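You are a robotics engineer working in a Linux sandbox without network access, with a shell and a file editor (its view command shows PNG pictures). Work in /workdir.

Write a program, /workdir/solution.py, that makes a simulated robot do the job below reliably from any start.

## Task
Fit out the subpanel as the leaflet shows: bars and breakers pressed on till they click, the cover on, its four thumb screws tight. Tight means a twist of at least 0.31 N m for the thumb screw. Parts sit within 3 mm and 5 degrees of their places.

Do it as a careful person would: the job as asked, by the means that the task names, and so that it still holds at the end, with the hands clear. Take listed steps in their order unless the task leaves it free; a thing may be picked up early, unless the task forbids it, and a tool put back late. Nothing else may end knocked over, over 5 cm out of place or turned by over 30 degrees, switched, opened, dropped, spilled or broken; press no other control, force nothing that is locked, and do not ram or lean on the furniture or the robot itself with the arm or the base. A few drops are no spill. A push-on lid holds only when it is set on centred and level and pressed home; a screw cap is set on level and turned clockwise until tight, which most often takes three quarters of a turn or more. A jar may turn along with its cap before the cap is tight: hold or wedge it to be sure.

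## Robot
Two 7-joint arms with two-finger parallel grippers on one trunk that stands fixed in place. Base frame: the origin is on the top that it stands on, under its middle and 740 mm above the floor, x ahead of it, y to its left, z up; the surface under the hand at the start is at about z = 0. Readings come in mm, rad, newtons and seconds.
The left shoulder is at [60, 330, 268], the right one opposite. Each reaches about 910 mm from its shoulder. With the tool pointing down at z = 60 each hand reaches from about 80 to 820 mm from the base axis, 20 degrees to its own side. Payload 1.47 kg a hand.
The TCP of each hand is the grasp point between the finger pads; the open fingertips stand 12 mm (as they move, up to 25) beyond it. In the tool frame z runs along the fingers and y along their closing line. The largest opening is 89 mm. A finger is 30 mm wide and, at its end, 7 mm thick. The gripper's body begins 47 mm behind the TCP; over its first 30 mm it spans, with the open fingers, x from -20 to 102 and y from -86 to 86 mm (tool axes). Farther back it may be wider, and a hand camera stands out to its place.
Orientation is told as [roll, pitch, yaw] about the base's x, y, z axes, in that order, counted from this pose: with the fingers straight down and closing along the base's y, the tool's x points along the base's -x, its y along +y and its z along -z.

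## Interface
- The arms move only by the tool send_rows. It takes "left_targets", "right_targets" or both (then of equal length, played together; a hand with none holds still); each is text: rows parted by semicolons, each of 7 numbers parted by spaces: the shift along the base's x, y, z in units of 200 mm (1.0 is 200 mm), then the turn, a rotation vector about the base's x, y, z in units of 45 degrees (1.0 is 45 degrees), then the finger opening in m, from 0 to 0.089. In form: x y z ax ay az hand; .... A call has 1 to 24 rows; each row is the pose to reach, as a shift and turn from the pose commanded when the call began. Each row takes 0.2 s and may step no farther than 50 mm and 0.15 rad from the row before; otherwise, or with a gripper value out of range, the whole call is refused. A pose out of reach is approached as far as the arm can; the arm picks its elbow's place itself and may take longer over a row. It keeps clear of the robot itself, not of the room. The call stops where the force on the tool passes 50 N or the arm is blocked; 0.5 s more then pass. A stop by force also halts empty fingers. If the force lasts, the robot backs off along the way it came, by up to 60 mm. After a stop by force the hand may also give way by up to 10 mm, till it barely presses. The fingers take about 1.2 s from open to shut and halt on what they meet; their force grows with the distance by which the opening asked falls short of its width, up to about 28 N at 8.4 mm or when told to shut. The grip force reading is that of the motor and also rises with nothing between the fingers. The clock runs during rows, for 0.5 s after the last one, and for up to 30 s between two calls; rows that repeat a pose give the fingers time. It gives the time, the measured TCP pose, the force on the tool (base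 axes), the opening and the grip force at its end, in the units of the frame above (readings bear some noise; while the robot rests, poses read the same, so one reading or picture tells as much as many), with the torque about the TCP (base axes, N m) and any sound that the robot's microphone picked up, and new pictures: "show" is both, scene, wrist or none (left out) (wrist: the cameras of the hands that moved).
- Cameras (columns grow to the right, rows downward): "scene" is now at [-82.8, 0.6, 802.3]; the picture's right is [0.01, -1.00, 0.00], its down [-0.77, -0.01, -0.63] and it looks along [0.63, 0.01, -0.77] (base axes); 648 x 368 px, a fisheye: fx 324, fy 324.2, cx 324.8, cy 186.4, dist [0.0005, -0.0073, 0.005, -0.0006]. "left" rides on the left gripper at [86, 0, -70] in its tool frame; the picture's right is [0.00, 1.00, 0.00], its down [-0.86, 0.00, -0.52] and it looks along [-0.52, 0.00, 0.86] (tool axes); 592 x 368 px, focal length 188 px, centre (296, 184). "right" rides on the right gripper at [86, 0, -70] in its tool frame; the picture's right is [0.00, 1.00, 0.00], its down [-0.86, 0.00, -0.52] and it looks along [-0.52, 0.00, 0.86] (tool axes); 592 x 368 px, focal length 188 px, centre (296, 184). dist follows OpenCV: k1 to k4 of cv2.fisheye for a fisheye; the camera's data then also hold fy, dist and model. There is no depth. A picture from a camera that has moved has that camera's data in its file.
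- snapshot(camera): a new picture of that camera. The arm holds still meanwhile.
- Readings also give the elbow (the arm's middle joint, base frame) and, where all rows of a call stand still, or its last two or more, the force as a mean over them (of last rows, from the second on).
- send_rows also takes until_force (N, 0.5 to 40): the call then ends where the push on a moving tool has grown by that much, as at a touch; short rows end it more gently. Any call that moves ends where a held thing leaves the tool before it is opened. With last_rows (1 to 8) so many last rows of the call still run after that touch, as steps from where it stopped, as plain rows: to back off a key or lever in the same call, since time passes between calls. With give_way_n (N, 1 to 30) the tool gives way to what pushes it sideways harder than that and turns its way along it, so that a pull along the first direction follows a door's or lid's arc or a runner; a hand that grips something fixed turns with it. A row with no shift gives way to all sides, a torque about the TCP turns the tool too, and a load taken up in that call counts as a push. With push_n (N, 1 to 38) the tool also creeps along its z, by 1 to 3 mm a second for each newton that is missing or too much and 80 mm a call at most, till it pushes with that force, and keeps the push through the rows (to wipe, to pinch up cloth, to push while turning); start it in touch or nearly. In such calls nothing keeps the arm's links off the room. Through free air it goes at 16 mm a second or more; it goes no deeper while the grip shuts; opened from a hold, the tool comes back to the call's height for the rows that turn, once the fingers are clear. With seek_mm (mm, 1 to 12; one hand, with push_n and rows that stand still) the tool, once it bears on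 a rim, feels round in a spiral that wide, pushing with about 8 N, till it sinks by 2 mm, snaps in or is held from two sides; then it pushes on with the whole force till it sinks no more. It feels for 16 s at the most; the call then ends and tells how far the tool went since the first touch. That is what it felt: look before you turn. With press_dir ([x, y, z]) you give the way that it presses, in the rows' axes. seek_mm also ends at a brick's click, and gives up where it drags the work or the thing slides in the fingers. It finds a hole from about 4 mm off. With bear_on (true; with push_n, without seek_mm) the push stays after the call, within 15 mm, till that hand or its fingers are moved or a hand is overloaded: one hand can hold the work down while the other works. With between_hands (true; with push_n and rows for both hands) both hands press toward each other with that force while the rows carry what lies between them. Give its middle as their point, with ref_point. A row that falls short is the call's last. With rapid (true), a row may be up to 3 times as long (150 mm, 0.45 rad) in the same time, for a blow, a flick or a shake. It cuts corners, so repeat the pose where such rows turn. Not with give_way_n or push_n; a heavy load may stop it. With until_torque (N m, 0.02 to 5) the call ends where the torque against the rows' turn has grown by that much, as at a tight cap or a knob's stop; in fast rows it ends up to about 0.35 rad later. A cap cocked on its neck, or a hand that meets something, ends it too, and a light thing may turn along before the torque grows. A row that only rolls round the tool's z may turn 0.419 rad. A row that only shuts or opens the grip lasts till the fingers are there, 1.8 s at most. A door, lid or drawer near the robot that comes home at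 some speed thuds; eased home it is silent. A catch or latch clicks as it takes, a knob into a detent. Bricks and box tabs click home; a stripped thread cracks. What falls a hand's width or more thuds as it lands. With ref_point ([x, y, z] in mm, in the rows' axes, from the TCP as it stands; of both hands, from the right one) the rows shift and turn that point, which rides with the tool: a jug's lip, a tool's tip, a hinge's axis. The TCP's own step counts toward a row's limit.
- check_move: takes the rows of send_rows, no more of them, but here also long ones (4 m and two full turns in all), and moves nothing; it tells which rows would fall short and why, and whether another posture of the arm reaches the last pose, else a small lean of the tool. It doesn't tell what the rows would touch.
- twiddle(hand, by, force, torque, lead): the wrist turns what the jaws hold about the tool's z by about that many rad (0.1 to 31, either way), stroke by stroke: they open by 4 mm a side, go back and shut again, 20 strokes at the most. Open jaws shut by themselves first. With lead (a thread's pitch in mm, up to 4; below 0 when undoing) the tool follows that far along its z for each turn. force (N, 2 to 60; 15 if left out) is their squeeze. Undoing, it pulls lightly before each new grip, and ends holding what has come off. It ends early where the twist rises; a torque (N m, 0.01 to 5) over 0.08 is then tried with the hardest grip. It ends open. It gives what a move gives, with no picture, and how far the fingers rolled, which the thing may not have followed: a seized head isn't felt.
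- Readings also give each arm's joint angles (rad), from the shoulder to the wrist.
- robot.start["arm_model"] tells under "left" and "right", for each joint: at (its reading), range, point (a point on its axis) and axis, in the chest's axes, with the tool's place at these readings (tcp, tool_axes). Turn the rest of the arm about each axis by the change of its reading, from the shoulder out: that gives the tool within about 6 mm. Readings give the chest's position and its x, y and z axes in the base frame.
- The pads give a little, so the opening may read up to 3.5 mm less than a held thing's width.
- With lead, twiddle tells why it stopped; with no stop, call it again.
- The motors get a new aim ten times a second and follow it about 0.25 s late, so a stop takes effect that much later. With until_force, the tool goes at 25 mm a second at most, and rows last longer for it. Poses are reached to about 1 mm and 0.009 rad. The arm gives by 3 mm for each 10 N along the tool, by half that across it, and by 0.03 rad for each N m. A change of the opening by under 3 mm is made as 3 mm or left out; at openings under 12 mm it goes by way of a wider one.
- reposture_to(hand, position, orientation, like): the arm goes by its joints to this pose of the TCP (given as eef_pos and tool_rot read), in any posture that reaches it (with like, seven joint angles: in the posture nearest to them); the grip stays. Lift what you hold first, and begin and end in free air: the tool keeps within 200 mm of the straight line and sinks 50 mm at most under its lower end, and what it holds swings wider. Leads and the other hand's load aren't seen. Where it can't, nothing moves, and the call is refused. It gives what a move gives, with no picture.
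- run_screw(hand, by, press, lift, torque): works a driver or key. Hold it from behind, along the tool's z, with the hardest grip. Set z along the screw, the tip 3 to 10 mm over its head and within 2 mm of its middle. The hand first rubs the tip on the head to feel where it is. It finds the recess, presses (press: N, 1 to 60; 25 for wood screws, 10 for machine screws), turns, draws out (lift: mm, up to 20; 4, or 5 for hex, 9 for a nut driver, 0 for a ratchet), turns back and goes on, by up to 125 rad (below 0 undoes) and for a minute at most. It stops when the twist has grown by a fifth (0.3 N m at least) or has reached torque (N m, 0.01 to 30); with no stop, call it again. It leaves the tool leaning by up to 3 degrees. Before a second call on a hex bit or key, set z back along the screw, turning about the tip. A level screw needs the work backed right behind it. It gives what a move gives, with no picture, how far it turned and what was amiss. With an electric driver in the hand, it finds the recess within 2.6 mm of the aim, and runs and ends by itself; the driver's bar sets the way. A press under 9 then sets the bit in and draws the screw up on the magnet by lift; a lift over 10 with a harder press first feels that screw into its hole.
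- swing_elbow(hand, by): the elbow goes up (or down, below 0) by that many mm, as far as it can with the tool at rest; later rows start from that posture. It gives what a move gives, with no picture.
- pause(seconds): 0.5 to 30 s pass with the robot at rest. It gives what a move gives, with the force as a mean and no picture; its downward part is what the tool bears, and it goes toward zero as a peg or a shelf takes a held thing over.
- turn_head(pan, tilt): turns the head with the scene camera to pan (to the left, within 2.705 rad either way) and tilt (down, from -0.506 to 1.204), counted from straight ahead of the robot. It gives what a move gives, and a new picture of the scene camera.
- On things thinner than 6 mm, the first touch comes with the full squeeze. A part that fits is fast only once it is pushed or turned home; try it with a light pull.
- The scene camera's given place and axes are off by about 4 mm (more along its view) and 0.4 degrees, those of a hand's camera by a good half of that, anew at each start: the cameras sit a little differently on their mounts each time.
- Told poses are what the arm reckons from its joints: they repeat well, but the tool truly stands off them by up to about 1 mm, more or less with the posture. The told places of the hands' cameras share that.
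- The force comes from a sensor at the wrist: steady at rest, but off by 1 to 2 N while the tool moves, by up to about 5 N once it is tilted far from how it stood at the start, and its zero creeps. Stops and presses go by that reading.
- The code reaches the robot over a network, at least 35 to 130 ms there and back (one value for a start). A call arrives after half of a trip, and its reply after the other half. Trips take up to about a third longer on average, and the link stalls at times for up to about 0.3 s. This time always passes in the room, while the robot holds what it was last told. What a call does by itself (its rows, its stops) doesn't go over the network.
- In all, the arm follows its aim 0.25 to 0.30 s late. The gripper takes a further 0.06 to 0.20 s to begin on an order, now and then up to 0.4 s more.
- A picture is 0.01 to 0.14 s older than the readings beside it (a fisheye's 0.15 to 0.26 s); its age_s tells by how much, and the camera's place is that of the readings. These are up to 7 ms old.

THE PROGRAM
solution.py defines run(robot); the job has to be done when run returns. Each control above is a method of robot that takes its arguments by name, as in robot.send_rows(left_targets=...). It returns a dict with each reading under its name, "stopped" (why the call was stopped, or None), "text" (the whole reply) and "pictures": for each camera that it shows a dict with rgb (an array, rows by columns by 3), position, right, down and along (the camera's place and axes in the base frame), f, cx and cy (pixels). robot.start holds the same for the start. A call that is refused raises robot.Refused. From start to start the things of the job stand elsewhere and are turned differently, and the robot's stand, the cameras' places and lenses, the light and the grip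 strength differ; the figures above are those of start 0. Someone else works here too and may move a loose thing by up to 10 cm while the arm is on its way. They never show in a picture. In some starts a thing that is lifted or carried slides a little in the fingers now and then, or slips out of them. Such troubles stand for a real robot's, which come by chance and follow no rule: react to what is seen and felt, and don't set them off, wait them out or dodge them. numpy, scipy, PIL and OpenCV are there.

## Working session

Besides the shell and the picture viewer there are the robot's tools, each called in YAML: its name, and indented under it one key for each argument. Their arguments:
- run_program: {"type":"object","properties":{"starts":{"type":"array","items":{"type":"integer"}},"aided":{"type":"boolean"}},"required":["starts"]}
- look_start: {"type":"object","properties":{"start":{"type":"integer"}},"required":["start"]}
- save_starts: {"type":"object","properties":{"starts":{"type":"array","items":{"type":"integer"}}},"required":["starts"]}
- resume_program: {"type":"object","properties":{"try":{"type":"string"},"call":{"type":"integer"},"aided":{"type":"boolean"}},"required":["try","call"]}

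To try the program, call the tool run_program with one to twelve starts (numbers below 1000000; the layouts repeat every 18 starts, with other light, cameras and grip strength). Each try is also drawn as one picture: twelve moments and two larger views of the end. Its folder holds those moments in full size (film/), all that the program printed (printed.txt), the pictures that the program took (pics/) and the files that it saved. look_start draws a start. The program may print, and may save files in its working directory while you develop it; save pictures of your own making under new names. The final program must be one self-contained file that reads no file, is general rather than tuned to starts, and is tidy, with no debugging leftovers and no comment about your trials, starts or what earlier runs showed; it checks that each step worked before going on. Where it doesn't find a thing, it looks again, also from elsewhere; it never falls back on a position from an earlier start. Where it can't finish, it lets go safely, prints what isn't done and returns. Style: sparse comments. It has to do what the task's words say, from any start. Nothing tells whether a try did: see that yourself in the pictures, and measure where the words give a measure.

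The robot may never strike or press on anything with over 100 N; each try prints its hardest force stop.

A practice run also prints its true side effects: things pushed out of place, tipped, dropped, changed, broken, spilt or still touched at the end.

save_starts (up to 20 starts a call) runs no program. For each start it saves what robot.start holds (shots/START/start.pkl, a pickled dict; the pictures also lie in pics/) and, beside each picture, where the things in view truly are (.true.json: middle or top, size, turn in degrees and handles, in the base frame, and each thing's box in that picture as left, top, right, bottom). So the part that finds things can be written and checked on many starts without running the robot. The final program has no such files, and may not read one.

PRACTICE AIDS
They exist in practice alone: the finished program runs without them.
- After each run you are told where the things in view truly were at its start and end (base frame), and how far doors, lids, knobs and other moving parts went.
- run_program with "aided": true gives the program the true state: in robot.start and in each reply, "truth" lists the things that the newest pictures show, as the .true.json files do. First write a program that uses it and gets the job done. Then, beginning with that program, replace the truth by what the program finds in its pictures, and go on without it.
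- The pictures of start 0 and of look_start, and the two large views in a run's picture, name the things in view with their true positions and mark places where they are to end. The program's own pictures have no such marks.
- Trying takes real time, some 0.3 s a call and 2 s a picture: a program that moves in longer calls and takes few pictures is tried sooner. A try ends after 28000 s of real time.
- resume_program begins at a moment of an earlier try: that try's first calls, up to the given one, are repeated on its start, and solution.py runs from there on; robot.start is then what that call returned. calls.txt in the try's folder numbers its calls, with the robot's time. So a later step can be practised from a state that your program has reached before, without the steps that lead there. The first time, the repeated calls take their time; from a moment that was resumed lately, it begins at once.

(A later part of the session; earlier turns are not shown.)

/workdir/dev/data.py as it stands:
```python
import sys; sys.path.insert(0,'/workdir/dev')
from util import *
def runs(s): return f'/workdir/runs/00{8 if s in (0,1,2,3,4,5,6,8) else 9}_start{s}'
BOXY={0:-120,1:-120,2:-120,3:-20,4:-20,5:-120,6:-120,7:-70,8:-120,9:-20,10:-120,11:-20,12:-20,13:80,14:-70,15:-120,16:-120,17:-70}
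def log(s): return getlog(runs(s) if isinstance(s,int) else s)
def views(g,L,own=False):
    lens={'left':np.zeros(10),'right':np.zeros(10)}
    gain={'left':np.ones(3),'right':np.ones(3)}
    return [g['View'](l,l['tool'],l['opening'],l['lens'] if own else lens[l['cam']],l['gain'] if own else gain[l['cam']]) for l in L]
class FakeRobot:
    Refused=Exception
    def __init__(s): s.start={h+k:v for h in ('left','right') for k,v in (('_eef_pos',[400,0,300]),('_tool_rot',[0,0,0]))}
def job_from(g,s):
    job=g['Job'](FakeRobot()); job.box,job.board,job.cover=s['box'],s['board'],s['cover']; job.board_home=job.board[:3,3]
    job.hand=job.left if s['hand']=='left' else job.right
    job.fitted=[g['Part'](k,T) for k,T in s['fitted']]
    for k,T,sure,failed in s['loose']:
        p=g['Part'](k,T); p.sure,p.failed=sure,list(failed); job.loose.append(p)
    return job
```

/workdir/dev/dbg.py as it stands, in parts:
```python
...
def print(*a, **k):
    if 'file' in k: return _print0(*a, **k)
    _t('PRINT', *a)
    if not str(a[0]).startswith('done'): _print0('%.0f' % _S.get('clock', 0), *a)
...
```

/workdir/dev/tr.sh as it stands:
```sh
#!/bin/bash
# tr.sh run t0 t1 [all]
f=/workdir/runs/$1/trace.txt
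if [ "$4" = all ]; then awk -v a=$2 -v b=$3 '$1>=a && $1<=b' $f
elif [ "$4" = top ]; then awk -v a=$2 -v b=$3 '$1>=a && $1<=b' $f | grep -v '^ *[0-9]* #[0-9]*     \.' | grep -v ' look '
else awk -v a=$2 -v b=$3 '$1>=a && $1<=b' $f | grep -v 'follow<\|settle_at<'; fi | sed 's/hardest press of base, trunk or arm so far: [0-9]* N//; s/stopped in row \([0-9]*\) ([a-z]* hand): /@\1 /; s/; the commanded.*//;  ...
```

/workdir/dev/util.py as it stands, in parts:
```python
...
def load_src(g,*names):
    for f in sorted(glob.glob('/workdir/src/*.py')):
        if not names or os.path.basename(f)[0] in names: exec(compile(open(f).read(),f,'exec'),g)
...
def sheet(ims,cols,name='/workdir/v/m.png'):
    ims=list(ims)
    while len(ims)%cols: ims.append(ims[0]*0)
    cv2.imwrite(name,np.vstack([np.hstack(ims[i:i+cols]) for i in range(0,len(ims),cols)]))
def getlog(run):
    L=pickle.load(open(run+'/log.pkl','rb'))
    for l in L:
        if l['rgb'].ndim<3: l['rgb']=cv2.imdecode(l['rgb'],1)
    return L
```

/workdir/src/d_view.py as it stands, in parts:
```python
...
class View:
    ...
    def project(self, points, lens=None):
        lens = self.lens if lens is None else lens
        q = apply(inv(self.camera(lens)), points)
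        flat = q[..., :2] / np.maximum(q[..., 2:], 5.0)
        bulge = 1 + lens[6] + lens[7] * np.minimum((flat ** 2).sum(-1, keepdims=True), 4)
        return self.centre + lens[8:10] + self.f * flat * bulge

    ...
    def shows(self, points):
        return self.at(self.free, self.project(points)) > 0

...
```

```bash
cd /workdir && cat > dev/tg.py <<'EOF'
import sys,glob,re
for f in sorted(glob.glob('runs/%s_*/trace.txt'%sys.argv[1])):
    out=[];tot=0
    for l in open(f):
        m=re.search(r'fingers rolled: ([-\d.]+)',l)
        if m:
            tot+=float(m.group(1)); 
            if 'stopped' in l: out.append('%.1f%s'%(tot,'' if 'torque asked' in l else '?')); tot=0
        m=re.search(r'fit tighten d \[ *[-\d.]+ +[-\d.]+ +([-\d.]+) *\].* m ([\d.]+)',l)
        if m and float(m.group(1))!=0: out.append('(%s %s)'%m.groups())
    print(f.split('/')[1],*out[:14])
EOF
python3 dev/tg.py 029; python3 dev/tg.py 028; dev/tr.sh 029_start118 1150 2230 top | cut -c1-170 | grep -v "fit track_box\|LET GO\|  found\|PLAN none\|in_hand" | head -70
```

```text
029_start110 25.0 (-1.8 0.71) (-1.7 0.78) 72.3 (-2. 0.82) 25.3 (-2. 0.71) 25.4 (-1.4 0.68)
029_start113 25.0 (-1. 0.56) 28.7 (-0.2 0.28) 25.3 (-1.3 0.83) 25.4 (-1.5 0.78)
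029_start115 25.1 (-1.1 0.85) 25.3 (-1.1 0.74) 0.0? 25.1 (-1.5 0.86)
029_start117 25.0 (-1. 0.84) 25.3 (-1.1 0.80) 25.0 (-1.6 0.80) 25.3 (-1.2 0.77)
029_start118 25.0 (-2.3 0.72) 25.2 (-1.1 0.65) 0.0? 25.3 (-1.1 0.79)
029_start119 25.0 (-0.8 0.80) 25.3 (-1.1 0.72) 25.0 (-1.8 0.77) 25.2 (-1.3 0.81)
029_start122 25.0 (-1.9 0.54) 25.2 (-0.9 0.51) 25.1 (-1.7 0.83) 26.2 (-1.6 0.83)
029_start124
029_start125 25.1 (-1.5 0.83) 25.3 (-1.5 0.61) 25.1 (-1.4 0.83) 26.6 (-0.8 0.83)
029_start126 25.1 (-1.7 0.49) 25.3 (1.9 0.47) 0.0 (1.4 0.48) 0.0 (1.7 0.48) 0.0 (2. 0.47) 0.0 (2.3 0.48) 0.0 (1.5 0.45)
029_start127 25.1 (-1.2 0.70) 32.9 (-2.6 0.24) 25.3 (-1.8 0.81) 25.4 (-1.5 0.75)
029_start130 25.0 (-0.8 0.80) 25.2 (-1.4 0.64) 25.4
028_start100
028_start101
028_start102
028_start103 25.0 (-1.3 0.64)
028_start104 25.0 (-1.6 0.54) 25.2 (-1. 0.53) 25.0 (-1.4 0.83) 25.2 (-1.6 0.82)
028_start105
028_start106 25.0 (-1.2 0.71) 25.2 (-1.5 0.81) 25.3 (-1.4 0.82) 25.4 (-1.5 0.77)
028_start107 25.0 (-1.7 0.72) 25.3 (1.1 0.39) (0.7 0.65) (2.8 0.47) (4.1 0.63) 166.6 (-0.6 0.80)
028_start108
028_start109
1248 #550 fit tighten d [ 0 0 -1.1] turn [0 0 0] m 0.65
1248 #550 PRINT done: thumb screw 2
1248 #550 INSTALL screw [ 83 148 51]
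1258 #557 found screw 2 [('0.75', '[592.5 295.9 6.7] tilt 0 yaw 0.7')] cpu 0
1258 #557 INSPECT screw [592.5 295.2 20.8] -> [592.5 295.9 6.7] tilt 0 yaw 0.7 cpu 0
1258 #557 PLAN screw [592.5 295.9 6.7] tilt 0 yaw 0.7 -> [582.2 26.1 51 ] tilt 0 yaw 90.0 left cost 3 w 25 op 37 rel 35 g [ 0 0 39.8] leans 0 0 cpu 1.1
1268 #561 fit pick d [0 0 0] turn [0 0 0] m 0.80
1299 #578 fit tighten d [ 2.2 -0.8 0 ] turn [0 0 0] m 0.02
1309 #585 fit tighten d [0 0 0] turn [0 0 0] m 0.00
1309 #585 PRINT screw: it does not turn down tight; trying again
1318 #593 found screw 2 [] cpu 2
1327 #597 found screw 4 [] cpu 2
1327 #597 INSPECT screw [582.2 28 65.1] -> None cpu 4
1339 #605 SURVEY cpu 4 board [502.4 205.3 0 ] tilt 0 yaw 0.4
1339 #605 screw [600.3 373.6 28.2] tilt 180 yaw 179.2
1339 #605 HUNT screw
1356 #613 found screw 2 [('0.55', '[ 588.3 -205.1 2.1] tilt 56 yaw -89.6')] cpu 1
1369 #617 found screw 4 [] cpu 2
1369 #617 INSPECT screw [ 555.3 -298.4 22 ] -> None cpu 3
1380 #622 found screw 2 [('0.43', '[574 -42.7 12.6] tilt 90 yaw 44.2')] cpu 2
1395 #626 found screw 4 [] cpu 2
1395 #626 INSPECT screw [597.3 61.6 22 ] -> None cpu 4
1406 #632 found screw 2 [('0.46', '[398.7 -68.5 12.6] tilt 90 yaw 90.0')] cpu 2
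1417 #636 found screw 4 [] cpu 4
1417 #636 INSPECT screw [ 412.2 -185.6 22 ] -> None cpu 6
1429 #641 found screw 2 [] cpu 2
1441 #645 found screw 4 [('0.50', '[414.9 -60.7 12.6] tilt 90 yaw 179.3')] cpu 3
1453 #649 found screw 2 [('0.60', '[501.6 42.3 21 ] tilt 61 yaw 90.0')] cpu 2
1453 #649 INSPECT screw [ 392.2 -301.6 22 ] -> [501.6 42.3 21 ] tilt 61 yaw 90.0 cpu 7
1453 #649 PLAN screw [501.6 42.3 21 ] tilt 61 yaw 90.0 -> [582.2 28 51 ] tilt 0 yaw 30.2 left cost 32 w 25 op 37 rel 35 g [ 1.6 0 40.2] leans 54 7 cpu 1.3
1469 #654 fit pick d [1.7 0.8 0 ] turn [0 0 0] m 0.08
1469 #654 PRINT screw: it is not where it was; trying again
1480 #661 found screw 2 [] cpu 2
1494 #665 found screw 4 [] cpu 3
1494 #665 INSPECT screw [501.5 54.7 27.7] -> None cpu 5
1508 #673 SURVEY cpu 4 board [503.1 205.6 0 ] tilt 0 yaw 0.4
1508 #673 screw [600.7 374.1 28.2] tilt 180 yaw 179.9
1508 #673 HUNT screw
1522 #679 found screw 2 [('0.67', '[ 395.7 -137.4 12.6] tilt 90 yaw -0.3')] cpu 2
1530 #683 found screw 2 [] cpu 2
1541 #687 found screw 4 [] cpu 4
1541 #687 INSPECT screw [ 411.1 -185.4 22 ] -> None cpu 8
1554 #692 found screw 2 [('0.56', '[ 572.7 -194.7 11.6] tilt 91 yaw 136.2')] cpu 2
1565 #696 found screw 4 [] cpu 1
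1565 #696 INSPECT screw [ 581.1 -301.4 22 ] -> None cpu 3
1576 #703 found screw 2 [('0.47', '[795.9 183.4 28.2] tilt 180 yaw -179.8')] cpu 1
1588 #707 found screw 4 [] cpu 1
1588 #707 INSPECT screw [578.6 59.8 22 ] -> None cpu 2
1596 #711 found screw 2 [] cpu 2
1604 #715 found screw 4 [] cpu 3
1604 #715 INSPECT screw [424.6 61.8 22 ] -> None cpu 5
1618 #722 found screw 2 [('0.51', '[ 602 -193.8 12.6] tilt 90 yaw 179.6')] cpu 1
1626 #726 found screw 4 [] cpu 1
1626 #726 INSPECT screw [ 589.2 -255.5 22 ] -> None cpu 2
1632 #730 found screw 2 [] cpu 2
1644 #734 found screw 4 [] cpu 1
1644 #734 INSPECT screw [ 589.2 -207.5 22 ] -> None cpu 4
1653 #740 found screw 2 [] cpu 2
1665 #744 found screw 4 [] cpu 4
1665 #744 INSPECT screw [ 403.2 -300.4 22 ] -> None cpu 6
1678 #748 found screw 2 [] cpu 2
1686 #752 found screw 4 [] cpu 2
1686 #752 INSPECT screw [507.2 63.6 22 ] -> None cpu 5
1698 #759 found screw 2 [] cpu 1
1709 #763 found screw 4 [] cpu 1
1709 #763 INSPECT screw [606.9 349.7 22 ] -> None cpu 2
1725 #772 found screw 2 [] cpu 2
1736 #776 found screw 4 [] cpu 3
1736 #776 INSPECT screw [ 411.2 -119.8 22 ] -> None cpu 5
1745 #780 found screw 2 [] cpu 1
```

```bash
cd /workdir && dev/tr.sh 029_start118 1268 1309 all | cut -c1-230 | sed 's/ J \[.*//' ; echo;  dev/tr.sh 029_start115 1100 1142 all | cut -c1-230 | sed 's/ J \[.*//'; cat dev/v3.py
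```

```text
1268 #560  l ease_to<travel<pick<bring_nearer [592.6 296.1 90.7] ln [0 0] yaw 60 F [0 0.3 0.9] op 37.2
1268 #561 look 80 l pick<bring_nearer
1268 #561 fit pick d [0 0 0] turn [0 0 0] m 0.80
1270 #562  l swing<pick<bring_nearer [592.2 296.2 88.5] ln [0 0] yaw 60 F [0.2 0.3 1 ] op 37.2
1274 #563  l ease_to<pick<bring_nearer [592.7 295.7 46 ] ln [0 0] yaw 60 F [0.1 0.3 1.2] op 37.2
1276 #564  l grip<pick<bring_nearer [592.5 295.7 47.2] ln [0 0] yaw 60 F [-0.3 0.3 1.5] op 24.8
1279 #565  l ease_to<draw_out<lift<bring_nearer [592.1 295.4 60.7] ln [0 0] yaw 60 F [-0.1 0.4 1 ] op 24.8
1281 #566  l rise<lift<bring_nearer [591.8 295.8 144.3] ln [0 0] yaw 60 F [0 0.6 1 ] op 24.8
1284 #567  l swing<travel<put<bring_nearer [582.2 26.1 144.5] ln [0 0] yaw 149 F [-0.1 0.5 0.9] op 24.8
1286 #568  l ease_to<travel<put<bring_nearer [582.5 26.4 109.9] ln [0 0] yaw 150 F [0 0.4 1.2] op 24.8
1286 #569 look 81 l aim<put<bring_nearer
1286 #569 in_hand d [0 0 0] turn [0 0 0] m 0.56
1286 #569 fit track_box d [0.3 1.2 0 ] turn [0 0 0.2] m 0.79
1287 #570  l swing<aim<put<bring_nearer [581.6 27.5 110.4] ln [0 0] yaw 150 F [-0.1 0.5 0.8] op 24.8
1288 #571  l ease_to<feel_in<put<bring_nearer [582.2 27 101.7] ln [0 0] yaw 150 F [-0.1 0.5 0.9] op 24.8
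1291 #572  l ease_to<arrived<feel_in<put [582.1 27.3 94.3] ln [0 0] yaw 150 F [0.1 0.3 1.1] T [-40 20 20] op 24.8 @11 TOUCH
1292 #573  l grip<release<put<bring_nearer [582.2 27.3 94.5] ln [0 0] yaw 150 F [-0.1 0.1 1.2] op 34.4
1294 #574  l rise<tighten [581.8 27.4 128.7] ln [0 0] yaw 150 F [0.1 0.5 0.8] op 34.4
1296 #575  l swing<travel<tighten [582.8 28.3 128.3] ln [0 0] yaw -120 F [0 0.4 1.3] op 34.4
1298 #576  l grip<travel<tighten [581.6 27.5 128.5] ln [0 0] yaw -120 F [0 0.3 1 ] op 37.6
1299 #577  l ease_to<travel<tighten [581.9 27.6 123 ] ln [0 0] yaw -120 F [0 0.3 1 ] op 37.6
1299 #578 look 82 l tighten
1299 #578 fit tighten d [ 2.2 -0.8 0 ] turn [0 0 0] m 0.02
1300 #579  l swing<tighten [582 27.3 112.3] ln [0 0] yaw -120 F [0 0.3 0.9] op 37.6
1303 #580  l ease_to<tighten [581.7 27.3 93.3] ln [0 0] yaw -120 F [0 0.2 1.1] op 37.6
1306 #581  l tighten [581.8 27.3 93.4] ln [0 0] yaw -120 F [0.5 0.1 1 ] T [-10 80 10] op 0.0 fingers rolled: 0.0 strokes: 0 stopped: the jaws are shut, and hold nothing
1307 #582  l grip<tighten [581.8 27.3 93.4] ln [0 0] yaw -120 F [0.1 0.3 1.3] op 36.9
1308 #583  l tighten [582 27.6 117.3] ln [0 0] yaw -120 F [-0.3 0.2 0.9] op 36.9
1309 #584  l swing<tighten [582 27.4 122.4] ln [0 0] yaw -120 F [0.3 0.6 0.7] op 36.9
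1309 #585 look 83 l tighten
1309 #585 fit tighten d [0 0 0] turn [0 0 0] m 0.00
1309 #585 PRINT screw: it does not turn down tight; trying again
1309 #585 LET GO

1101 #498  l grip<travel<pick<bring_nearer [568.7 316.5 128.6] ln [ 0 0] yaw -62 F [0 0 0.7] op 36.7
1103 #499  l ease_to<travel<pick<bring_nearer [568.3 316.6 90.6] ln [0 0] yaw -62 F [0 0.3 0.7] op 36.7
1103 #500 look 69 l pick<bring_nearer
1103 #500 fit pick d [0.1 0.1 0 ] turn [ 0 0 0] m 0.86
1104 #501  l swing<pick<bring_nearer [568.9 316.4 88.6] ln [0 0] yaw -62 F [-0.2 -0.1 0.6] op 36.7
1109 #502  l ease_to<pick<bring_nearer [568.9 316.3 46.5] ln [0 0] yaw -62 F [0.2 0.2 0.6] op 36.7
1110 #503  l grip<pick<bring_nearer [568.9 316.3 46.6] ln [ 0 0] yaw -62 F [-0.1 0.1 0.8] op 24.9
1113 #504  l ease_to<draw_out<lift<bring_nearer [568.7 316.6 60.6] ln [ 0 0] yaw -62 F [-0.4 0.2 0.4] op 24.9
1115 #505  l rise<lift<bring_nearer [568.6 317 144.2] ln [ 0 0] yaw -62 F [-0.3 0 0.3] op 24.9
1118 #506  l swing<travel<put<bring_nearer [579.4 77.5 144.3] ln [0 0] yaw 150 F [-0.4 0.3 0.3] op 24.9
1120 #507  l ease_to<travel<put<bring_nearer [579.6 78 109.5] ln [0 0] yaw 150 F [-0.3 -0.1 0.6] op 24.9
1120 #508 look 70 l aim<put<bring_nearer
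1120 #508 in_hand d [0 0 0] turn [ 0 0 0] m 0.47
1120 #508 fit track_box d [ 0.8 -0.4 0 ] turn [ 0 0 0] m 0.80
1121 #509  l swing<aim<put<bring_nearer [580.5 78.1 109.6] ln [0 0] yaw 150 F [0.1 0.1 0 ] op 24.9
1122 #510  l ease_to<feel_in<put<bring_nearer [581 77.8 100.8] ln [0 0] yaw 150 F [-0.3 0.2 0.7] op 24.9
1125 #511  l ease_to<arrived<feel_in<put [580.2 77.8 93.9] ln [0 0] yaw 150 F [-0.5 0.2 0.2] T [-40 -50 -10] op 24.9 @11 TOUCH
1126 #512  l grip<release<put<bring_nearer [580.6 77.6 94.3] ln [0 0] yaw 150 F [0 0.2 0.5] op 34.4 heard: thud
1127 #513  l rise<tighten [580.9 77.8 129.1] ln [0 0] yaw 150 F [ 0.2 -0.2 -0.1] op 34.4 heard: thud, thud
1130 #514  l swing<travel<tighten [581 77.7 128.3] ln [0 0] yaw -116 F [0.1 0.1 0.4] op 34.4
1131 #515  l grip<travel<tighten [581 77.6 128.2] ln [0 0] yaw -116 F [0.1 0.4 0.5] op 37.5
1132 #516  l ease_to<travel<tighten [580.7 77.7 122.2] ln [0 0] yaw -116 F [-0.3 -0.6 0.6] op 37.5
1132 #517 look 71 l tighten
1132 #517 fit tighten d [0 0 0] turn [0 0 0] m 0.00
1133 #518  l swing<tighten [580.9 77.6 113.2] ln [0 0] yaw -116 F [0 0.2 0.8] op 37.5
1136 #519  l ease_to<tighten [580.8 77.5 92.3] ln [0 0] yaw -116 F [-0.2 0.2 0.2] op 37.5
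1138 #520  l tighten [580.9 77.4 92.4] ln [0 0] yaw -116 F [-0.4 0.1 0.2] T [-40 -70 -10] op 0.0 fingers rolled: 0.0 strokes: 0 stopped: the jaws are shut, and hold nothing
1140 #521  l grip<tighten [580.9 77.5 92.3] ln [0 0] yaw -116 F [-0.3 0.2 0.5] op 36.7
1141 #522  l tighten [580.8 77.7 116.2] ln [0 0] yaw -116 F [0.2 0.3 0.5] op 36.7
1142 #523  l swing<tighten [581 77.5 122.9] ln [0 0] yaw -116 F [-0.2 0.3 0.7] op 36.7
1142 #524 look 72 l tighten
1142 #524 fit tighten d [0 0 0] turn [0 0 0] m 0.00
1142 #524 PRINT screw: it does not turn down tight; trying again
1142 #524 LET GO
import sys; sys.path.insert(0,'/workdir/dev')
from data import *
ims=[]
for run,ks in eval(sys.argv[1]):
    L=getlog('runs/'+run)
    for k in ks: ims.append(L[k]['rgb'][:305,:,::-1])
sheet(ims,int(sys.argv[2]) if len(sys.argv)>2 else 3)
```

```bash
cd /workdir && cat > dev/sg.py <<'EOF'
import sys,glob,re
# screw puts: contact height below the aim pose (look=19 above T)
for f in sorted(sum([glob.glob('runs/%s_*/trace.txt'%r) for r in sys.argv[1:]],[])):
    out=[];kind=None;aim=None;seq=[]
    for l in open(f):
        m=re.search(r'PLAN (\w+) ',l)
        if m and m.group(1)!='none': kind=m.group(1)
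        if kind!='screw': continue
        m=re.search(r'\. [lr] (\S+) \[([^\]]*)\]',l)
        if not m: continue
        who=m.group(1); z=float(m.group(2).split()[2])
        if who.startswith('swing<aim'): aim=z-19; seq=[]
        elif aim and ('arrived' in who or who.startswith('seek')): seq.append(('s' if who.startswith('seek') else '')+'%.1f'%(z-aim))
        elif aim and seq and not who.startswith('ease_to<feel_in'): out.append('>'.join(seq)+('' if who.startswith('grip') else '!')); aim=None
    print(f.split('/')[1],*out[:14])
EOF
python3 dev/sg.py 022 028 029
```

```text
022_start0 3.3>s0.0 0.0 -0.1 0.3 0.1 4.8>s-0.1
022_start10
022_start12 -0.4 -0.5 4.1>s0.3
022_start13 0.0 -0.1 1.1 -0.4
022_start15 -0.2 -2.1 -0.4 -0.6 -0.8 1.4
022_start5 -0.4 -0.3 -0.3 0.4 8.5>s0.4 8.0>s0.6
022_start6 1.7 -0.6 2.3 -0.4 0.4 -0.7
022_start8
028_start100
028_start101
028_start102 6.4>s6.2>s6.2! 6.4>s6.3>s6.3! 4.9>s2.5>s2.3! 4.6>s3.1>s2.3! 11.5>s3.5>s3.2! 11.2>s3.3>s2.7!
028_start103 -0.5 7.5>s7.7>s7.7! 7.7>s7.7>s7.9! -0.8
028_start104 -0.2 0.4 -1.1 -0.2 0.6
028_start105
028_start106 0.0 -0.5 -1.6 0.4 -1.9 1.0
028_start107 3.6>s0.1 -2.0 0.0 8.3>s8.4>s3.3! 8.5>s0.8 7.0>s6.2>s5.3! 5.1>s3.5>s0.5 -0.8 -2.1 3.1>s0.2
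028_start108
028_start109
029_start110 0.5 2.9 -2.8 -2.2 1.0 -0.3 -1.2
029_start113 3.3>s-0.1 3.3>s-0.3 7.8>s-0.5 3.4>s-0.1 1.5
029_start115 0.0 3.7>s-0.1 2.9>s-0.9 3.3 3.8>s-0.5
029_start117 -1.5 0.0 0.4 -0.5 0.3
029_start118 -2.1 4.7>s-0.4 2.9>s-0.8 5.4>s0.6 2.9 3.8>s-1.2
029_start119 6.9>s2.2 -0.2 3.7>s0.3 0.4
029_start122 2.5 3.6>s0.2 -1.0 2.7 0.4
029_start124
029_start125 -1.6 4.7>s0.1 1.0 0.0 1.0
029_start126 4.1>s0.3 -0.4 5.2>s0.3 2.2
029_start127 -1.6 3.7>s-0.5 -1.3 2.6 -1.3 9.3>s1.5
029_start130 3.8>s0.3 -0.2 0.6 -0.4
```

```bash
cd /workdir && dev/tr.sh 029_start130 1290 1450 all | cut -c1-200 | sed 's/ J \[.*//' | grep -v "look [0-9]" | tail -75
```

```text
1325 #564  l swing<travel<view_from<close_views [610 207.3 130.6] ln [0 0] yaw 30 F [-0.1 -0.4 -0.4] op 88.7
1325 #565 found screw 4 [] cpu 2
1325 #565 INSPECT screw [604.6 177.2 22 ] -> None cpu 5
1330 #566  l swing<travel<view_from<hunt [628.1 310.1 210 ] ln [ 0 0] yaw 180 F [-0.1 -0.1 -0.3] op 88.7
1332 #568  l swing<travel<view_from<close_views [611 38.5 129.9] ln [ 0 0] yaw 180 F [-0.3 -0.7 -0.2] op 88.7
1335 #570  l swing<travel<view_from<close_views [610.9 38.9 129.9] ln [0 0] yaw 90 F [ 0.1 -0.1 -0.2] op 88.7
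1335 #571 found screw 2 [('0.57', '[ 587.2 -182.8 28.2] tilt 180 yaw 179.4')] cpu 1
1340 #572  l swing<travel<view_from<close_views [610.8 39 130.1] ln [0 0] yaw -90 F [ 0 -0.3 -0.1] op 88.7
1346 #574  l swing<travel<view_from<close_views [610.7 38.5 130.3] ln [0 0] yaw 60 F [ 0 0 -0.2] op 88.7
1346 #575 found screw 4 [('0.44', '[798.7 212.6 12.6] tilt 90 yaw -134.6')] cpu 1
1349 #576  l swing<travel<view_from<close_views [709.7 215 130.2] ln [0 0] yaw 60 F [-0.1 0.1 -0.2] op 88.7
1352 #578  l swing<travel<view_from<close_views [710 216.2 130.3] ln [0 0] yaw 150 F [-0.1 -0.2 -0.4] op 88.7
1352 #579 found screw 2 [('0.45', '[584.1 -42.6 12.6] tilt 90 yaw -1.7')] cpu 1
1358 #580  l swing<travel<view_from<close_views [710 216.6 129.8] ln [0 0] yaw -60 F [-0.1 -0.2 0 ] op 88.7
1360 #582  l swing<travel<view_from<close_views [709.9 216.2 130 ] ln [0 0] yaw -150 F [ 0.1 -0.3 -0.3] op 88.7
1360 #583 found screw 4 [] cpu 2
1360 #583 INSPECT screw [610.8 39 22 ] -> None cpu 6
1364 #584  l swing<travel<view_from<close_views [512.4 173.3 130.5] ln [0 0] yaw -150 F [-0.1 -0.2 -0.2] op 88.7
1367 #586  l swing<travel<view_from<close_views [512.7 173.3 130 ] ln [0 0] yaw 120 F [ 0 -0.2 -0.3] op 88.7
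1367 #587 found screw 2 [('0.52', '[599.3 140.3 46.9] tilt 0 yaw 1.0')] cpu 1
1373 #588  l swing<travel<view_from<close_views [512.5 172.7 129.9] ln [ 0 0] yaw -60 F [-0.3 -0.3 -0.2] op 88.7
1379 #590  l swing<travel<view_from<close_views [512.7 172.6 130 ] ln [0 0] yaw 30 F [ 0 -0.3 -0.3] op 88.7
1379 #591 found screw 4 [('0.58', '[599.3 140.2 46.9] tilt 0 yaw 0.5')] cpu 1
1386 #592  l swing<travel<view_from<close_views [599.4 140 136.2] ln [0 0] yaw -60 F [ 0 -0.4 -0.2] op 88.7
1389 #594  l swing<travel<view_from<close_views [599.5 139.6 136.1] ln [ 0 0] yaw 180 F [ 0.3 -0.3 -0.3] op 88.7
1389 #595 found screw 2 [('0.85', '[598.9 140.3 48.2] tilt 0 yaw 0.5')] cpu 0
1389 #595 INSPECT screw [512.8 173 22 ] -> [598.9 140.3 48.2] tilt 0 yaw 0.5 cpu 3
1389 #595 PLAN screw [598.9 140.3 48.2] tilt 0 yaw 0.5 -> [415.4 128.1 51 ] tilt 0 yaw -135.2 left cost 8 w 25 op 37 rel 35 g [ 6.9 4 39.8] leans 0 0 cpu 1.4
1392 #596  l swing<travel<pick<bring_nearer [606.2 144 133.2] ln [0 0] yaw -150 F [-0.1 -0.3 -0.3] op 88.7
1394 #597  l grip<travel<pick<bring_nearer [606.2 144 132.9] ln [0 0] yaw -150 F [-0.1 -0.2 -0.3] op 37.2
1394 #598 fit pick d [ 0.1 -0.2 0 ] turn [0 0 0] m 0.87
1395 #599  l swing<pick<bring_nearer [606.3 143.9 129.8] ln [0 0] yaw -150 F [ 0 -0.4 -0.1] op 37.2
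1400 #600  l ease_to<pick<bring_nearer [605.9 144.1 88.2] ln [0 0] yaw -150 F [-0.2 -0.3 -0.2] op 37.2
1401 #601  l grip<pick<bring_nearer [605.8 144.2 88.3] ln [0 0] yaw -150 F [-0.5 -0.1 0.5] op 24.9
1403 #602  l ease_to<draw_out<lift<bring_nearer [605.8 144.2 88.3] ln [0 0] yaw -150 F [-0.1 -0.3 0 ] T [10 0 20] op 24.9 @3 TOUCH
1403 #603  l draw_out<lift<bring_nearer [605.8 144.2 88.3] ln [0 0] yaw -150 F [-1.3 0.2 2.3] op 24.9
1405 #604  l ease_to<draw_out<lift<bring_nearer [605.8 144.2 88.3] ln [0 0] yaw -150 F [ 0.4 -0.1 0.1] T [-120 -90 90] op 24.9 @4 TOUCH
1406 #605  l draw_out<lift<bring_nearer [605.9 144.2 88.3] ln [0 0] yaw -150 F [-4.2 0.7 3.8] op 24.9
1407 #606  l ease_to<draw_out<lift<bring_nearer [605.8 144.2 88.3] ln [0 0] yaw -149 F [-0.8 -0.9 -0.1] T [330 280 60] op 24.9 @5 TOUCH
1408 #607  l draw_out<lift<bring_nearer [605.9 144.2 88.3] ln [0 0] yaw -149 F [-8.4 3 3.4] op 24.9
1410 #608  l ease_to<draw_out<lift<bring_nearer [605.9 144.3 88.3] ln [0 0] yaw -149 F [-5 0.8 -0.1] T [-200 -170 10] op 24.9 @4 TOUCH
1410 #609  l draw_out<lift<bring_nearer [606.1 144.3 88.2] ln [0 0] yaw -149 F [-10.3 3.4 3.9] op 24.9
1410 #609 PRINT screw: it sticks where it is; trying again
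1410 #609 LET GO
1412 #610  l ease_to<let_go [606.1 144.3 88.2] ln [0 1] yaw -149 F [-2.6 0.6 -0.1] T [-210 -180 10] op 24.9 @3 TOUCH
1413 #611  l grip<release<let_go [606 144.4 88.1] ln [0 1] yaw -149 F [ 0 -0.3 -0.3] op 30.4
1414 #612  l rise<let_go [605.2 144.4 129.1] ln [0 0] yaw -149 F [ 0.1 -0.2 -0.6] op 30.4
1415 #613  l swing<travel<view_from<refind_box [478.2 -20.3 240.2] ln [0 0] yaw -180 F [-0.2 -0.4 -0.2] op 30.4
1417 #614  l grip<travel<view_from<refind_box [478.3 -20.1 240.1] ln [0 0] yaw 180 F [ 0 -0.3 -0.6] op 88.7
1417 #615 fit track_box d [ 0.6 -2 0 ] turn [ 0 0 -0.7] m 0.14
1417 #615 fit track_box d [-62.7 -60.1 0 ] turn [ 0 0 14.4] m 0.75
1420 #616  l swing<travel<view_from<close_views [599.2 140.7 136.9] ln [0 0] yaw -120 F [-0.3 -0.4 -0.1] op 88.7
1422 #618  l swing<travel<view_from<close_views [599 140.2 137.4] ln [0 0] yaw 150 F [-0.2 -0.4 -0.3] op 88.7
1422 #619 found screw 2 [('0.76', '[598.9 140.2 48.4] tilt 0 yaw 0.5')] cpu 0
1422 #619 INSPECT screw [599 140.1 62.3] -> [598.9 140.2 48.4] tilt 0 yaw 0.5 cpu 0
1422 #619 PLAN screw [598.9 140.2 48.4] tilt 0 yaw 0.5 -> [432.2 145 51 ] tilt 0 yaw -1.8 left cost 44 w 25 op 37 rel 35 g [-10.4 -6 39.8] leans 0 0 cpu 3.0
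1428 #620  l swing<travel<pick<bring_nearer [588.8 134.6 132.9] ln [0 0] yaw 30 F [ 0 -0.5 -0.2] op 88.7
1430 #621  l grip<travel<pick<bring_nearer [588.7 134.4 132.9] ln [0 0] yaw 30 F [-0.1 -0.5 -0.4] op 37.2
1430 #622 fit pick d [-0.2 0.3 0 ] turn [0 0 0] m 0.94
1431 #623  l swing<pick<bring_nearer [588.8 134.4 130 ] ln [0 0] yaw 30 F [ 0.1 -0.4 -0.1] op 36.9
1436 #624  l ease_to<pick<bring_nearer [588.1 134.2 88.4] ln [0 0] yaw 30 F [ 0 -0.3 -0.1] op 36.9
1438 #625  l grip<pick<bring_nearer [588.1 134.2 88.5] ln [0 0] yaw 30 F [-0.1 -0.1 0 ] op 24.9
1439 #626  l ease_to<draw_out<lift<bring_nearer [588.1 134.2 88.5] ln [0 0] yaw 30 F [ 0 -0.5 -0.3] T [ 60 -40 20] op 24.9 @3 TOUCH
1440 #627  l draw_out<lift<bring_nearer [588.1 134.2 88.5] ln [0 0] yaw 30 F [-1.3 0 2.1] op 24.9
1441 #628  l ease_to<draw_out<lift<bring_nearer [588.1 134.2 88.5] ln [0 0] yaw 30 F [ 0.3 -0.7 -0.1] T [-20 -80 10] op 24.9 @4 TOUCH
1442 #629  l draw_out<lift<bring_nearer [588.2 134.2 88.5] ln [0 0] yaw 30 F [-4.5 0.8 2.7] op 24.9
1443 #630  l ease_to<draw_out<lift<bring_nearer [588.2 134.2 88.6] ln [0 0] yaw 30 F [-0.2 -0.6 0.1] T [ -30 -120 -50] op 24.9 @4 TOUCH
1444 #631  l draw_out<lift<bring_nearer [588.2 134.2 88.6] ln [0 0] yaw 31 F [-6.9 1 2.2] op 24.9
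1446 #632  l ease_to<draw_out<lift<bring_nearer [588.2 134.3 88.6] ln [0 0] yaw 31 F [-4.5 0.7 0.1] T [-140 30 0] op 24.9 @5 TOUCH
1447 #633  l draw_out<lift<bring_nearer [588.3 134.2 88.6] ln [0 0] yaw 31 F [-10.3 1.7 3.9] op 24.9
1447 #633 PRINT screw: it sticks where it is; trying again
1447 #633 LET GO
1448 #634  l ease_to<let_go [588.3 134.3 88.6] ln [0 0] yaw 31 F [-4.7 0.6 0.6] T [-30 -80 10] op 24.9 @2 TOUCH
1449 #635  l grip<release<let_go [588.5 134.3 88.8] ln [0 0] yaw 31 F [-0.1 -0.5 0 ] op 30.4
1450 #636  l rise<let_go [590.6 133.4 128.6] ln [0 0] yaw 31 F [-0.1 -0.4 -0.3] op 30.4
```

```bash
cd /workdir && dev/tr.sh 029_start130 1130 1290 all | cut -c1-220 | sed 's/ J \[.*//' | grep -v "look [0-9]" | grep -A32 "INSTALL screw" | tail -52 | head -52
```

```text
1263 #529 INSTALL screw [-83 148 51]
1264 #530  l rise<travel<view_from<survey [581.3 126.7 128.3] ln [0 0] yaw -111 F [-0.2 -0.1 -0.4] op 37.6
1266 #531  l swing<travel<view_from<survey [452.2 303.8 200.2] ln [ 0 0] yaw 180 F [ 0.3 -0.1 -0.4] op 37.6
1268 #532  l grip<travel<view_from<survey [452.2 304 199.8] ln [0 0] yaw -180 F [ 0 -0.2 -0.2] op 88.7
1269 #534  l swing<travel<view_from<survey [592.7 434.3 190.1] ln [0 0] yaw 180 F [-0.1 -0.1 -0.2] op 88.7
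1271 #536  l swing<travel<view_from<survey [592.4 196.2 189.6] ln [0 0] yaw 180 F [-0.2 0.1 -0.2] op 88.7
1274 #538  l swing<travel<view_from<survey [622.1 246.2 189.9] ln [0 0] yaw 90 F [-0.1 0 -0.3] op 88.7
1274 #539 found screw 4 [] cpu 4
1274 #539 SURVEY cpu 5 board [514.4 310.6 0 ] tilt 0 yaw 1.9
1274 #539 HUNT screw
1282 #540  l swing<travel<view_from<hunt [467.9 309.7 210.1] ln [0 0] yaw -180 F [-0.3 -0.1 -0.3] op 88.7
1284 #542  l swing<travel<view_from<close_views [607 97.2 129.5] ln [0 0] yaw -180 F [ 0.4 -0.2 -0.1] op 88.7
1287 #544  l swing<travel<view_from<close_views [607.1 97.6 129.9] ln [ 0 0] yaw -90 F [-0.1 -0.1 -0.2] op 88.7
1287 #545 found screw 2 [] cpu 2
```

```bash
cd /workdir && dev/tr.sh 029_start130 1150 1264 all | cut -c1-240 | sed 's/ J \[.*//' | grep -v "look [0-9]" | tail -32; grep -n "SURVEY" -A16 runs/029_start130/trace.txt | grep "screw\|SURVEY" | cut -c1-100 | head; grep "PLAN screw\|INSPECT screw" runs/029_start130/trace.txt | head -14 | cut -c1-170
```

```text
1150 #517  l tighten [580 127.7 115.1] ln [ 0 0] yaw 70 F [-0.1 -0.2 0 ] op 37.6
1154 #518  l swing<tighten [581.3 127.5 113.2] ln [0 0] yaw -111 F [-0.3 0 -0.2] op 37.6
1156 #519  l ease_to<tighten [581 126.9 91.4] ln [0 0] yaw -111 F [-0.2 -0.1 0 ] op 37.6
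1188 #520  l tighten [581.1 127.6 90 ] ln [0 0] yaw 70 F [ 0 -0.2 -0.1] op 37.6 fingers rolled: 9.407 strokes: 4
1188 #521  l grip<tighten [581.1 127.6 90 ] ln [0 0] yaw 70 F [-0.1 -0.3 -0.3] op 37.6
1190 #522  l tighten [581.1 127.9 114.3] ln [0 0] yaw 70 F [-0.1 0 -0.3] op 37.6
1194 #523  l swing<tighten [580.8 127.7 112.9] ln [0 0] yaw -111 F [ 0.1 -0.3 -0.3] op 37.6
1196 #524  l ease_to<tighten [580.2 127.8 90.8] ln [0 0] yaw -111 F [ 0.1 0.1 -0.2] op 37.6
1258 #525  l tighten [580.4 127.7 87.5] ln [ 0 0] yaw 131 F [-0.2 0.1 -0.4] T [ 0 -20 0] op 37.6 fingers rolled: 6.562 strokes: 9 stopped: the twist at the wrist rose to the torque asked for
1259 #526  l grip<tighten [580.4 127.7 87.4] ln [ 0 0] yaw 131 F [-0.1 0 -0.3] op 37.6
1260 #527  l tighten [580.3 128.2 112 ] ln [ 0 0] yaw 131 F [ 0.1 0.1 -0.3] op 37.6
1263 #528  l swing<tighten [580.6 127.3 123.3] ln [0 0] yaw -111 F [-0.1 -0.1 0 ] op 37.6
1263 #529 fit tighten d [ 0 0 0] turn [ 0 0 0] m 0.00
1263 #529 PRINT done: thumb screw 3
1263 #529 INSTALL screw [-83 148 51]
1264 #530  l rise<travel<view_from<survey [581.3 126.7 128.3] ln [0 0] yaw -111 F [-0.2 -0.1 -0.4] op 37.6
49:  51 #39 SURVEY cpu 13 board [512.3 304.    0. ] tilt 0 yaw 0.4
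59-  51 #39     screw [601.8 394.7   6.7] tilt 0 yaw -1.6
60-  51 #39     screw [602.3 275.1   6.7] tilt 0 yaw -0.0
61-  51 #39     screw [688.1 313.7   0. ] tilt 0 yaw 0.3
685:1274 #539 SURVEY cpu 5 board [514.4 310.6   0. ] tilt 0 yaw 1.9
686-1274 #539 HUNT screw
693-1287 #545   found screw 2 [] cpu 2
698-1295 #549   found screw 4 [] cpu 1
699-1295 #549 INSPECT screw [606.6  97.2  22. ] -> None cpu 3
 680 #379 INSPECT screw [602.3 275.1  20.8] -> [603.  274.7   6.7] tilt 0 yaw -1.3 cpu 0
 680 #379 PLAN screw [603.  274.7   6.7] tilt 0 yaw -1.3 -> [ 414.5 -167.6   51. ] tilt 0 yaw -75.0 left cost 11 w 25 op 37 rel 35 g [ 0.   0.  39.8] leans 0 0 cpu 1.5
 728 #396 PLAN screw [ 413.3 -169.3   51. ] tilt 0 yaw -74.8 -> [ 579.6 -168.2   51. ] tilt 0 yaw 0.2 right cost 7 w 25 op 37 rel 35 g [-0.   0.  39.8] leans 0 0 cpu 0.6
 905 #446 INSPECT screw [688.1 313.7  14.1] -> [689.5 313.3   0. ] tilt 0 yaw -1.0 cpu 4
 905 #446 PLAN screw [689.5 313.3   0. ] tilt 0 yaw -1.0 -> [ 412.3 -166.7   51. ] tilt 0 yaw -0.6 left cost 11 w 25 op 37 rel 35 g [ 8.  -0.  39.8] leans 0 0 cpu 1.3
1074 #491 INSPECT screw [601.8 394.7  20.8] -> [602.9 395.1   6.7] tilt 0 yaw -1.1 cpu 0
1074 #491 PLAN screw [602.9 395.1   6.7] tilt 0 yaw -1.1 -> [579.  127.5  51. ] tilt 0 yaw -0.3 left cost 3 w 25 op 37 rel 35 g [-0.   0.  39.8] leans 0 0 cpu 0.9
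1295 #549 INSPECT screw [606.6  97.2  22. ] -> None cpu 3
1325 #565 INSPECT screw [604.6 177.2  22. ] -> None cpu 5
1360 #583 INSPECT screw [610.8  39.   22. ] -> None cpu 6
1389 #595 INSPECT screw [512.8 173.   22. ] -> [598.9 140.3  48.2] tilt 0 yaw 0.5 cpu 3
1389 #595 PLAN screw [598.9 140.3  48.2] tilt 0 yaw 0.5 -> [415.4 128.1  51. ] tilt 0 yaw -135.2 left cost 8 w 25 op 37 rel 35 g [ 6.9  4.  39.8] leans 0 0 cpu 1.4
1422 #619 INSPECT screw [599.  140.1  62.3] -> [598.9 140.2  48.4] tilt 0 yaw 0.5 cpu 0
1422 #619 PLAN screw [598.9 140.2  48.4] tilt 0 yaw 0.5 -> [432.2 145.   51. ] tilt 0 yaw -1.8 left cost 44 w 25 op 37 rel 35 g [-10.4  -6.   39.8] leans 0 0 cpu 3.0
```

```bash
cd /workdir && for f in runs/0{20,22,28,29}_*/trace.txt; do echo -n "$(basename $(dirname $f)) "; grep "fingers rolled" $f | grep "stopped" | sed 's/.*fingers rolled: \([-0-9.]*\) strokes: \([0-9]*\).*/\1:\2/' | head -6 | tr '\n' ' '; echo; done | grep ":" ; grep -n "twiddle" runs/029_start130/calls.txt | tail -3 | cut -c1-400; ls runs/029_start130 runs/029_start130/film
```

```text
020_start1 6.318:5 6.912:5 6.318:5 7.802:5 
020_start11 6.318:5 6.336:5 7.261:5 8.098:5 
020_start14 6.318:5 6.493:5 6.318:5 6.912:5 
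020_start16 6.318:6 6.912:5 6.737:5 8.255:5 
020_start17 6.301:5 6.493:5 6.702:5 6.318:5 
020_start2 3.142:3 2.409:3 6.999:5 6.318:5 8.238:5 
020_start5 3.142:3 
020_start7 6.318:5 6.493:5 6.301:5 6.894:5 
020_start9 5.585:4 6.72:5 6.842:5 7.173:6 
022_start0 2.234:3 2.234:3 3.037:3 2.251:3 
022_start12 2.321:3 
022_start13 2.251:3 2.251:3 2.356:3 2.251:3 
022_start15 2.251:3 3.054:3 2.356:3 2.251:3 
022_start5 2.251:3 2.234:3 0.017:2 2.635:3 
022_start6 2.234:3 2.635:3 2.234:3 2.234:3 
028_start103 6.231:4 
028_start104 6.213:4 6.405:4 6.196:4 6.405:4 
028_start106 6.231:4 6.423:4 6.51:4 6.597:4 
028_start107 6.231:4 6.44:4 6.667:4 
029_start110 6.213:4 6.423:4 6.493:4 6.597:4 
029_start113 6.231:4 0.454:2 6.493:4 6.597:4 
029_start115 6.248:4 6.458:4 0.0:0 6.248:4 
029_start117 6.231:4 6.44:4 6.231:4 6.44:4 
029_start118 6.213:4 6.423:4 0.0:0 6.493:4 
029_start119 6.213:4 6.51:4 6.213:4 6.423:4 
029_start122 6.213:4 6.423:4 6.336:4 7.348:5 
029_start125 6.283:4 6.475:4 6.266:5 7.767:5 
029_start126 6.248:4 6.44:4 0.017:2 0.017:2 0.017:2 0.0:2 
029_start127 6.336:4 4.643:4 6.51:4 6.615:4 
029_start130 6.231:4 6.423:4 6.562:9 
515:515 1147.5 s twiddle
520:520 1187.6 s twiddle
525:525 1257.8 s twiddle
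runs/029_start130:
calls.txt
film
film.png
log.pkl
pics
printed.txt
solution.py
states.pkl
trace.txt

runs/029_start130/film:
00_0s.png
01_51s.png
02_108s.png
03_174s.png
04_274s.png
05_424s.png
06_589s.png
07_799s.png
08_984s.png
09_1258s.png
10_1548s.png
11_1856s.png
```

```bash
cd /workdir && grep -n "look .* tighten" runs/029_start130/trace.txt | tail -2; python3 - <<'EOF'
import sys; sys.path.insert(0,'/workdir/dev')
from data import *
L=getlog('runs/029_start130')
ks=[i for i,l in enumerate(L) if 1100<l['clock']<1270]
for k in ks:
    l=L[k]; print(k,l['clock'],l['tag'],[(t['name'],t['centre'],t['yaw']) for t in (l['truth'] or []) if 'cover'==t['name'][-5:] or 'screw' in t['name']])
ims=[L[k]['rgb'][:305,:,::-1] for k in ks if 'tighten' in L[k]['tag']]
f=cv2.imread('runs/029_start130/film/09_1258s.png'); print(f.shape)
ims.append(cv2.resize(f,(592,305)))
sheet(ims,3)
EOF
```

```text
652:1112 #512    look 73 l tighten
670:1263 #529    look 74 l tighten
73 1112.1 tighten [('dead front cover', [497.0, -20.0, 74.0], -91.0), ('thumb screw', [598.0, 159.0, 12.0], 180.0), ('thumb screw', [579.0, -168.0, 62.0], 73.0), ('thumb screw', [413.0, -167.0, 62.0], -40.0), ('thumb screw', [581.0, 128.0, 65.0], 91.0)]
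74 1262.6 tighten [('dead front cover', [511.0, -5.0, 74.0], -92.0), ('thumb screw', [606.0, 172.0, 12.0], 178.0), ('thumb screw', [588.0, -155.0, 62.0], 71.0), ('thumb screw', [423.0, -150.0, 62.0], -42.0), ('thumb screw', [599.0, 140.0, 62.0], 71.0)]
75 1267.5 view_from<survey<locate [('dead front cover', [511.0, -5.0, 74.0], -92.0), ('thumb screw', [606.0, 172.0, 12.0], 178.0), ('thumb screw', [588.0, -155.0, 62.0], 71.0), ('thumb screw', [423.0, -150.0, 62.0], -42.0), ('thumb screw', [599.0, 140.0, 62.0], 71.0)]
76 1269.2 view_from<survey<locate [('dead front cover', [511.0, -5.0, 74.0], -92.0), ('thumb screw', [606.0, 172.0, 12.0], 178.0), ('thumb screw', [588.0, -155.0, 62.0], 71.0), ('thumb screw', [423.0, -150.0, 62.0], -42.0), ('thumb screw', [599.0, 140.0, 62.0], 71.0)]
(400, 640, 3)
```

View /workdir/v/m.png

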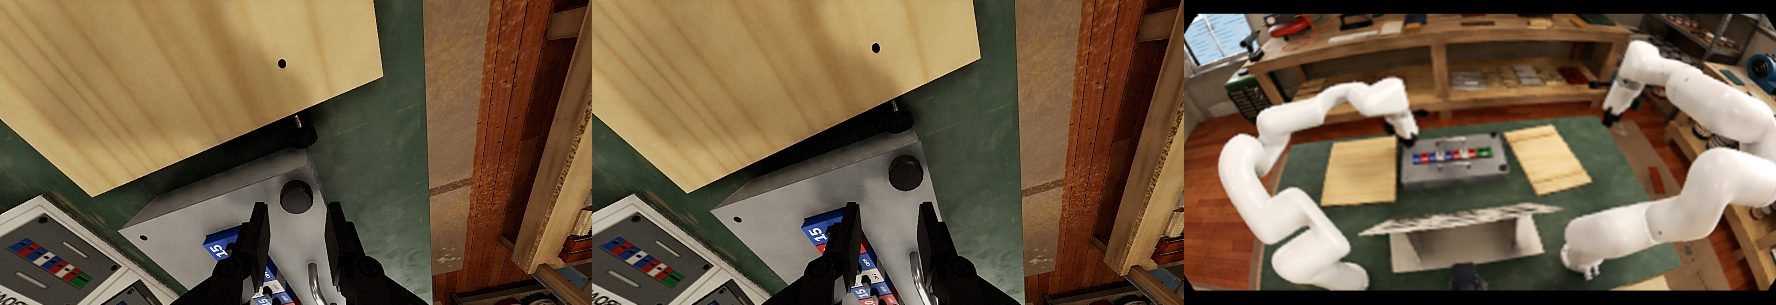

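```bash
cd /workdir && cat > dev/w14.py <<'EOF'
import sys; sys.path.insert(0,'/workdir/dev')
from data import *
load_src(globals())
ims=[]
for run,t0,t1,p in eval(sys.argv[1]):
    L=[l for l in getlog('runs/'+run) if t0<=l['clock']<=t1]
    for v in views(globals(),L,True):
        c=v.project(np.array(p,float)).astype(int)
        if not v.shows(np.array(p,float)): continue
        im=cv2.copyMakeBorder(v.rgb,100,100,100,100,cv2.BORDER_CONSTANT)[c[1]+100-45:c[1]+100+45,c[0]+100-45:c[0]+100+45]
        im=(255*(im/255.)**0.6).astype(np.uint8)
        ims.append(cv2.resize(im,None,fx=3,fy=3,interpolation=cv2.INTER_CUBIC)[...,::-1])
sheet(ims,6)
EOF
python3 dev/w14.py "[('029_start130',38,52,(598,159,12)),('029_start130',1266,1276,(606,172,12)),('029_start130',1310,1326,(606,172,12))]"
```

```text
(no output)
```

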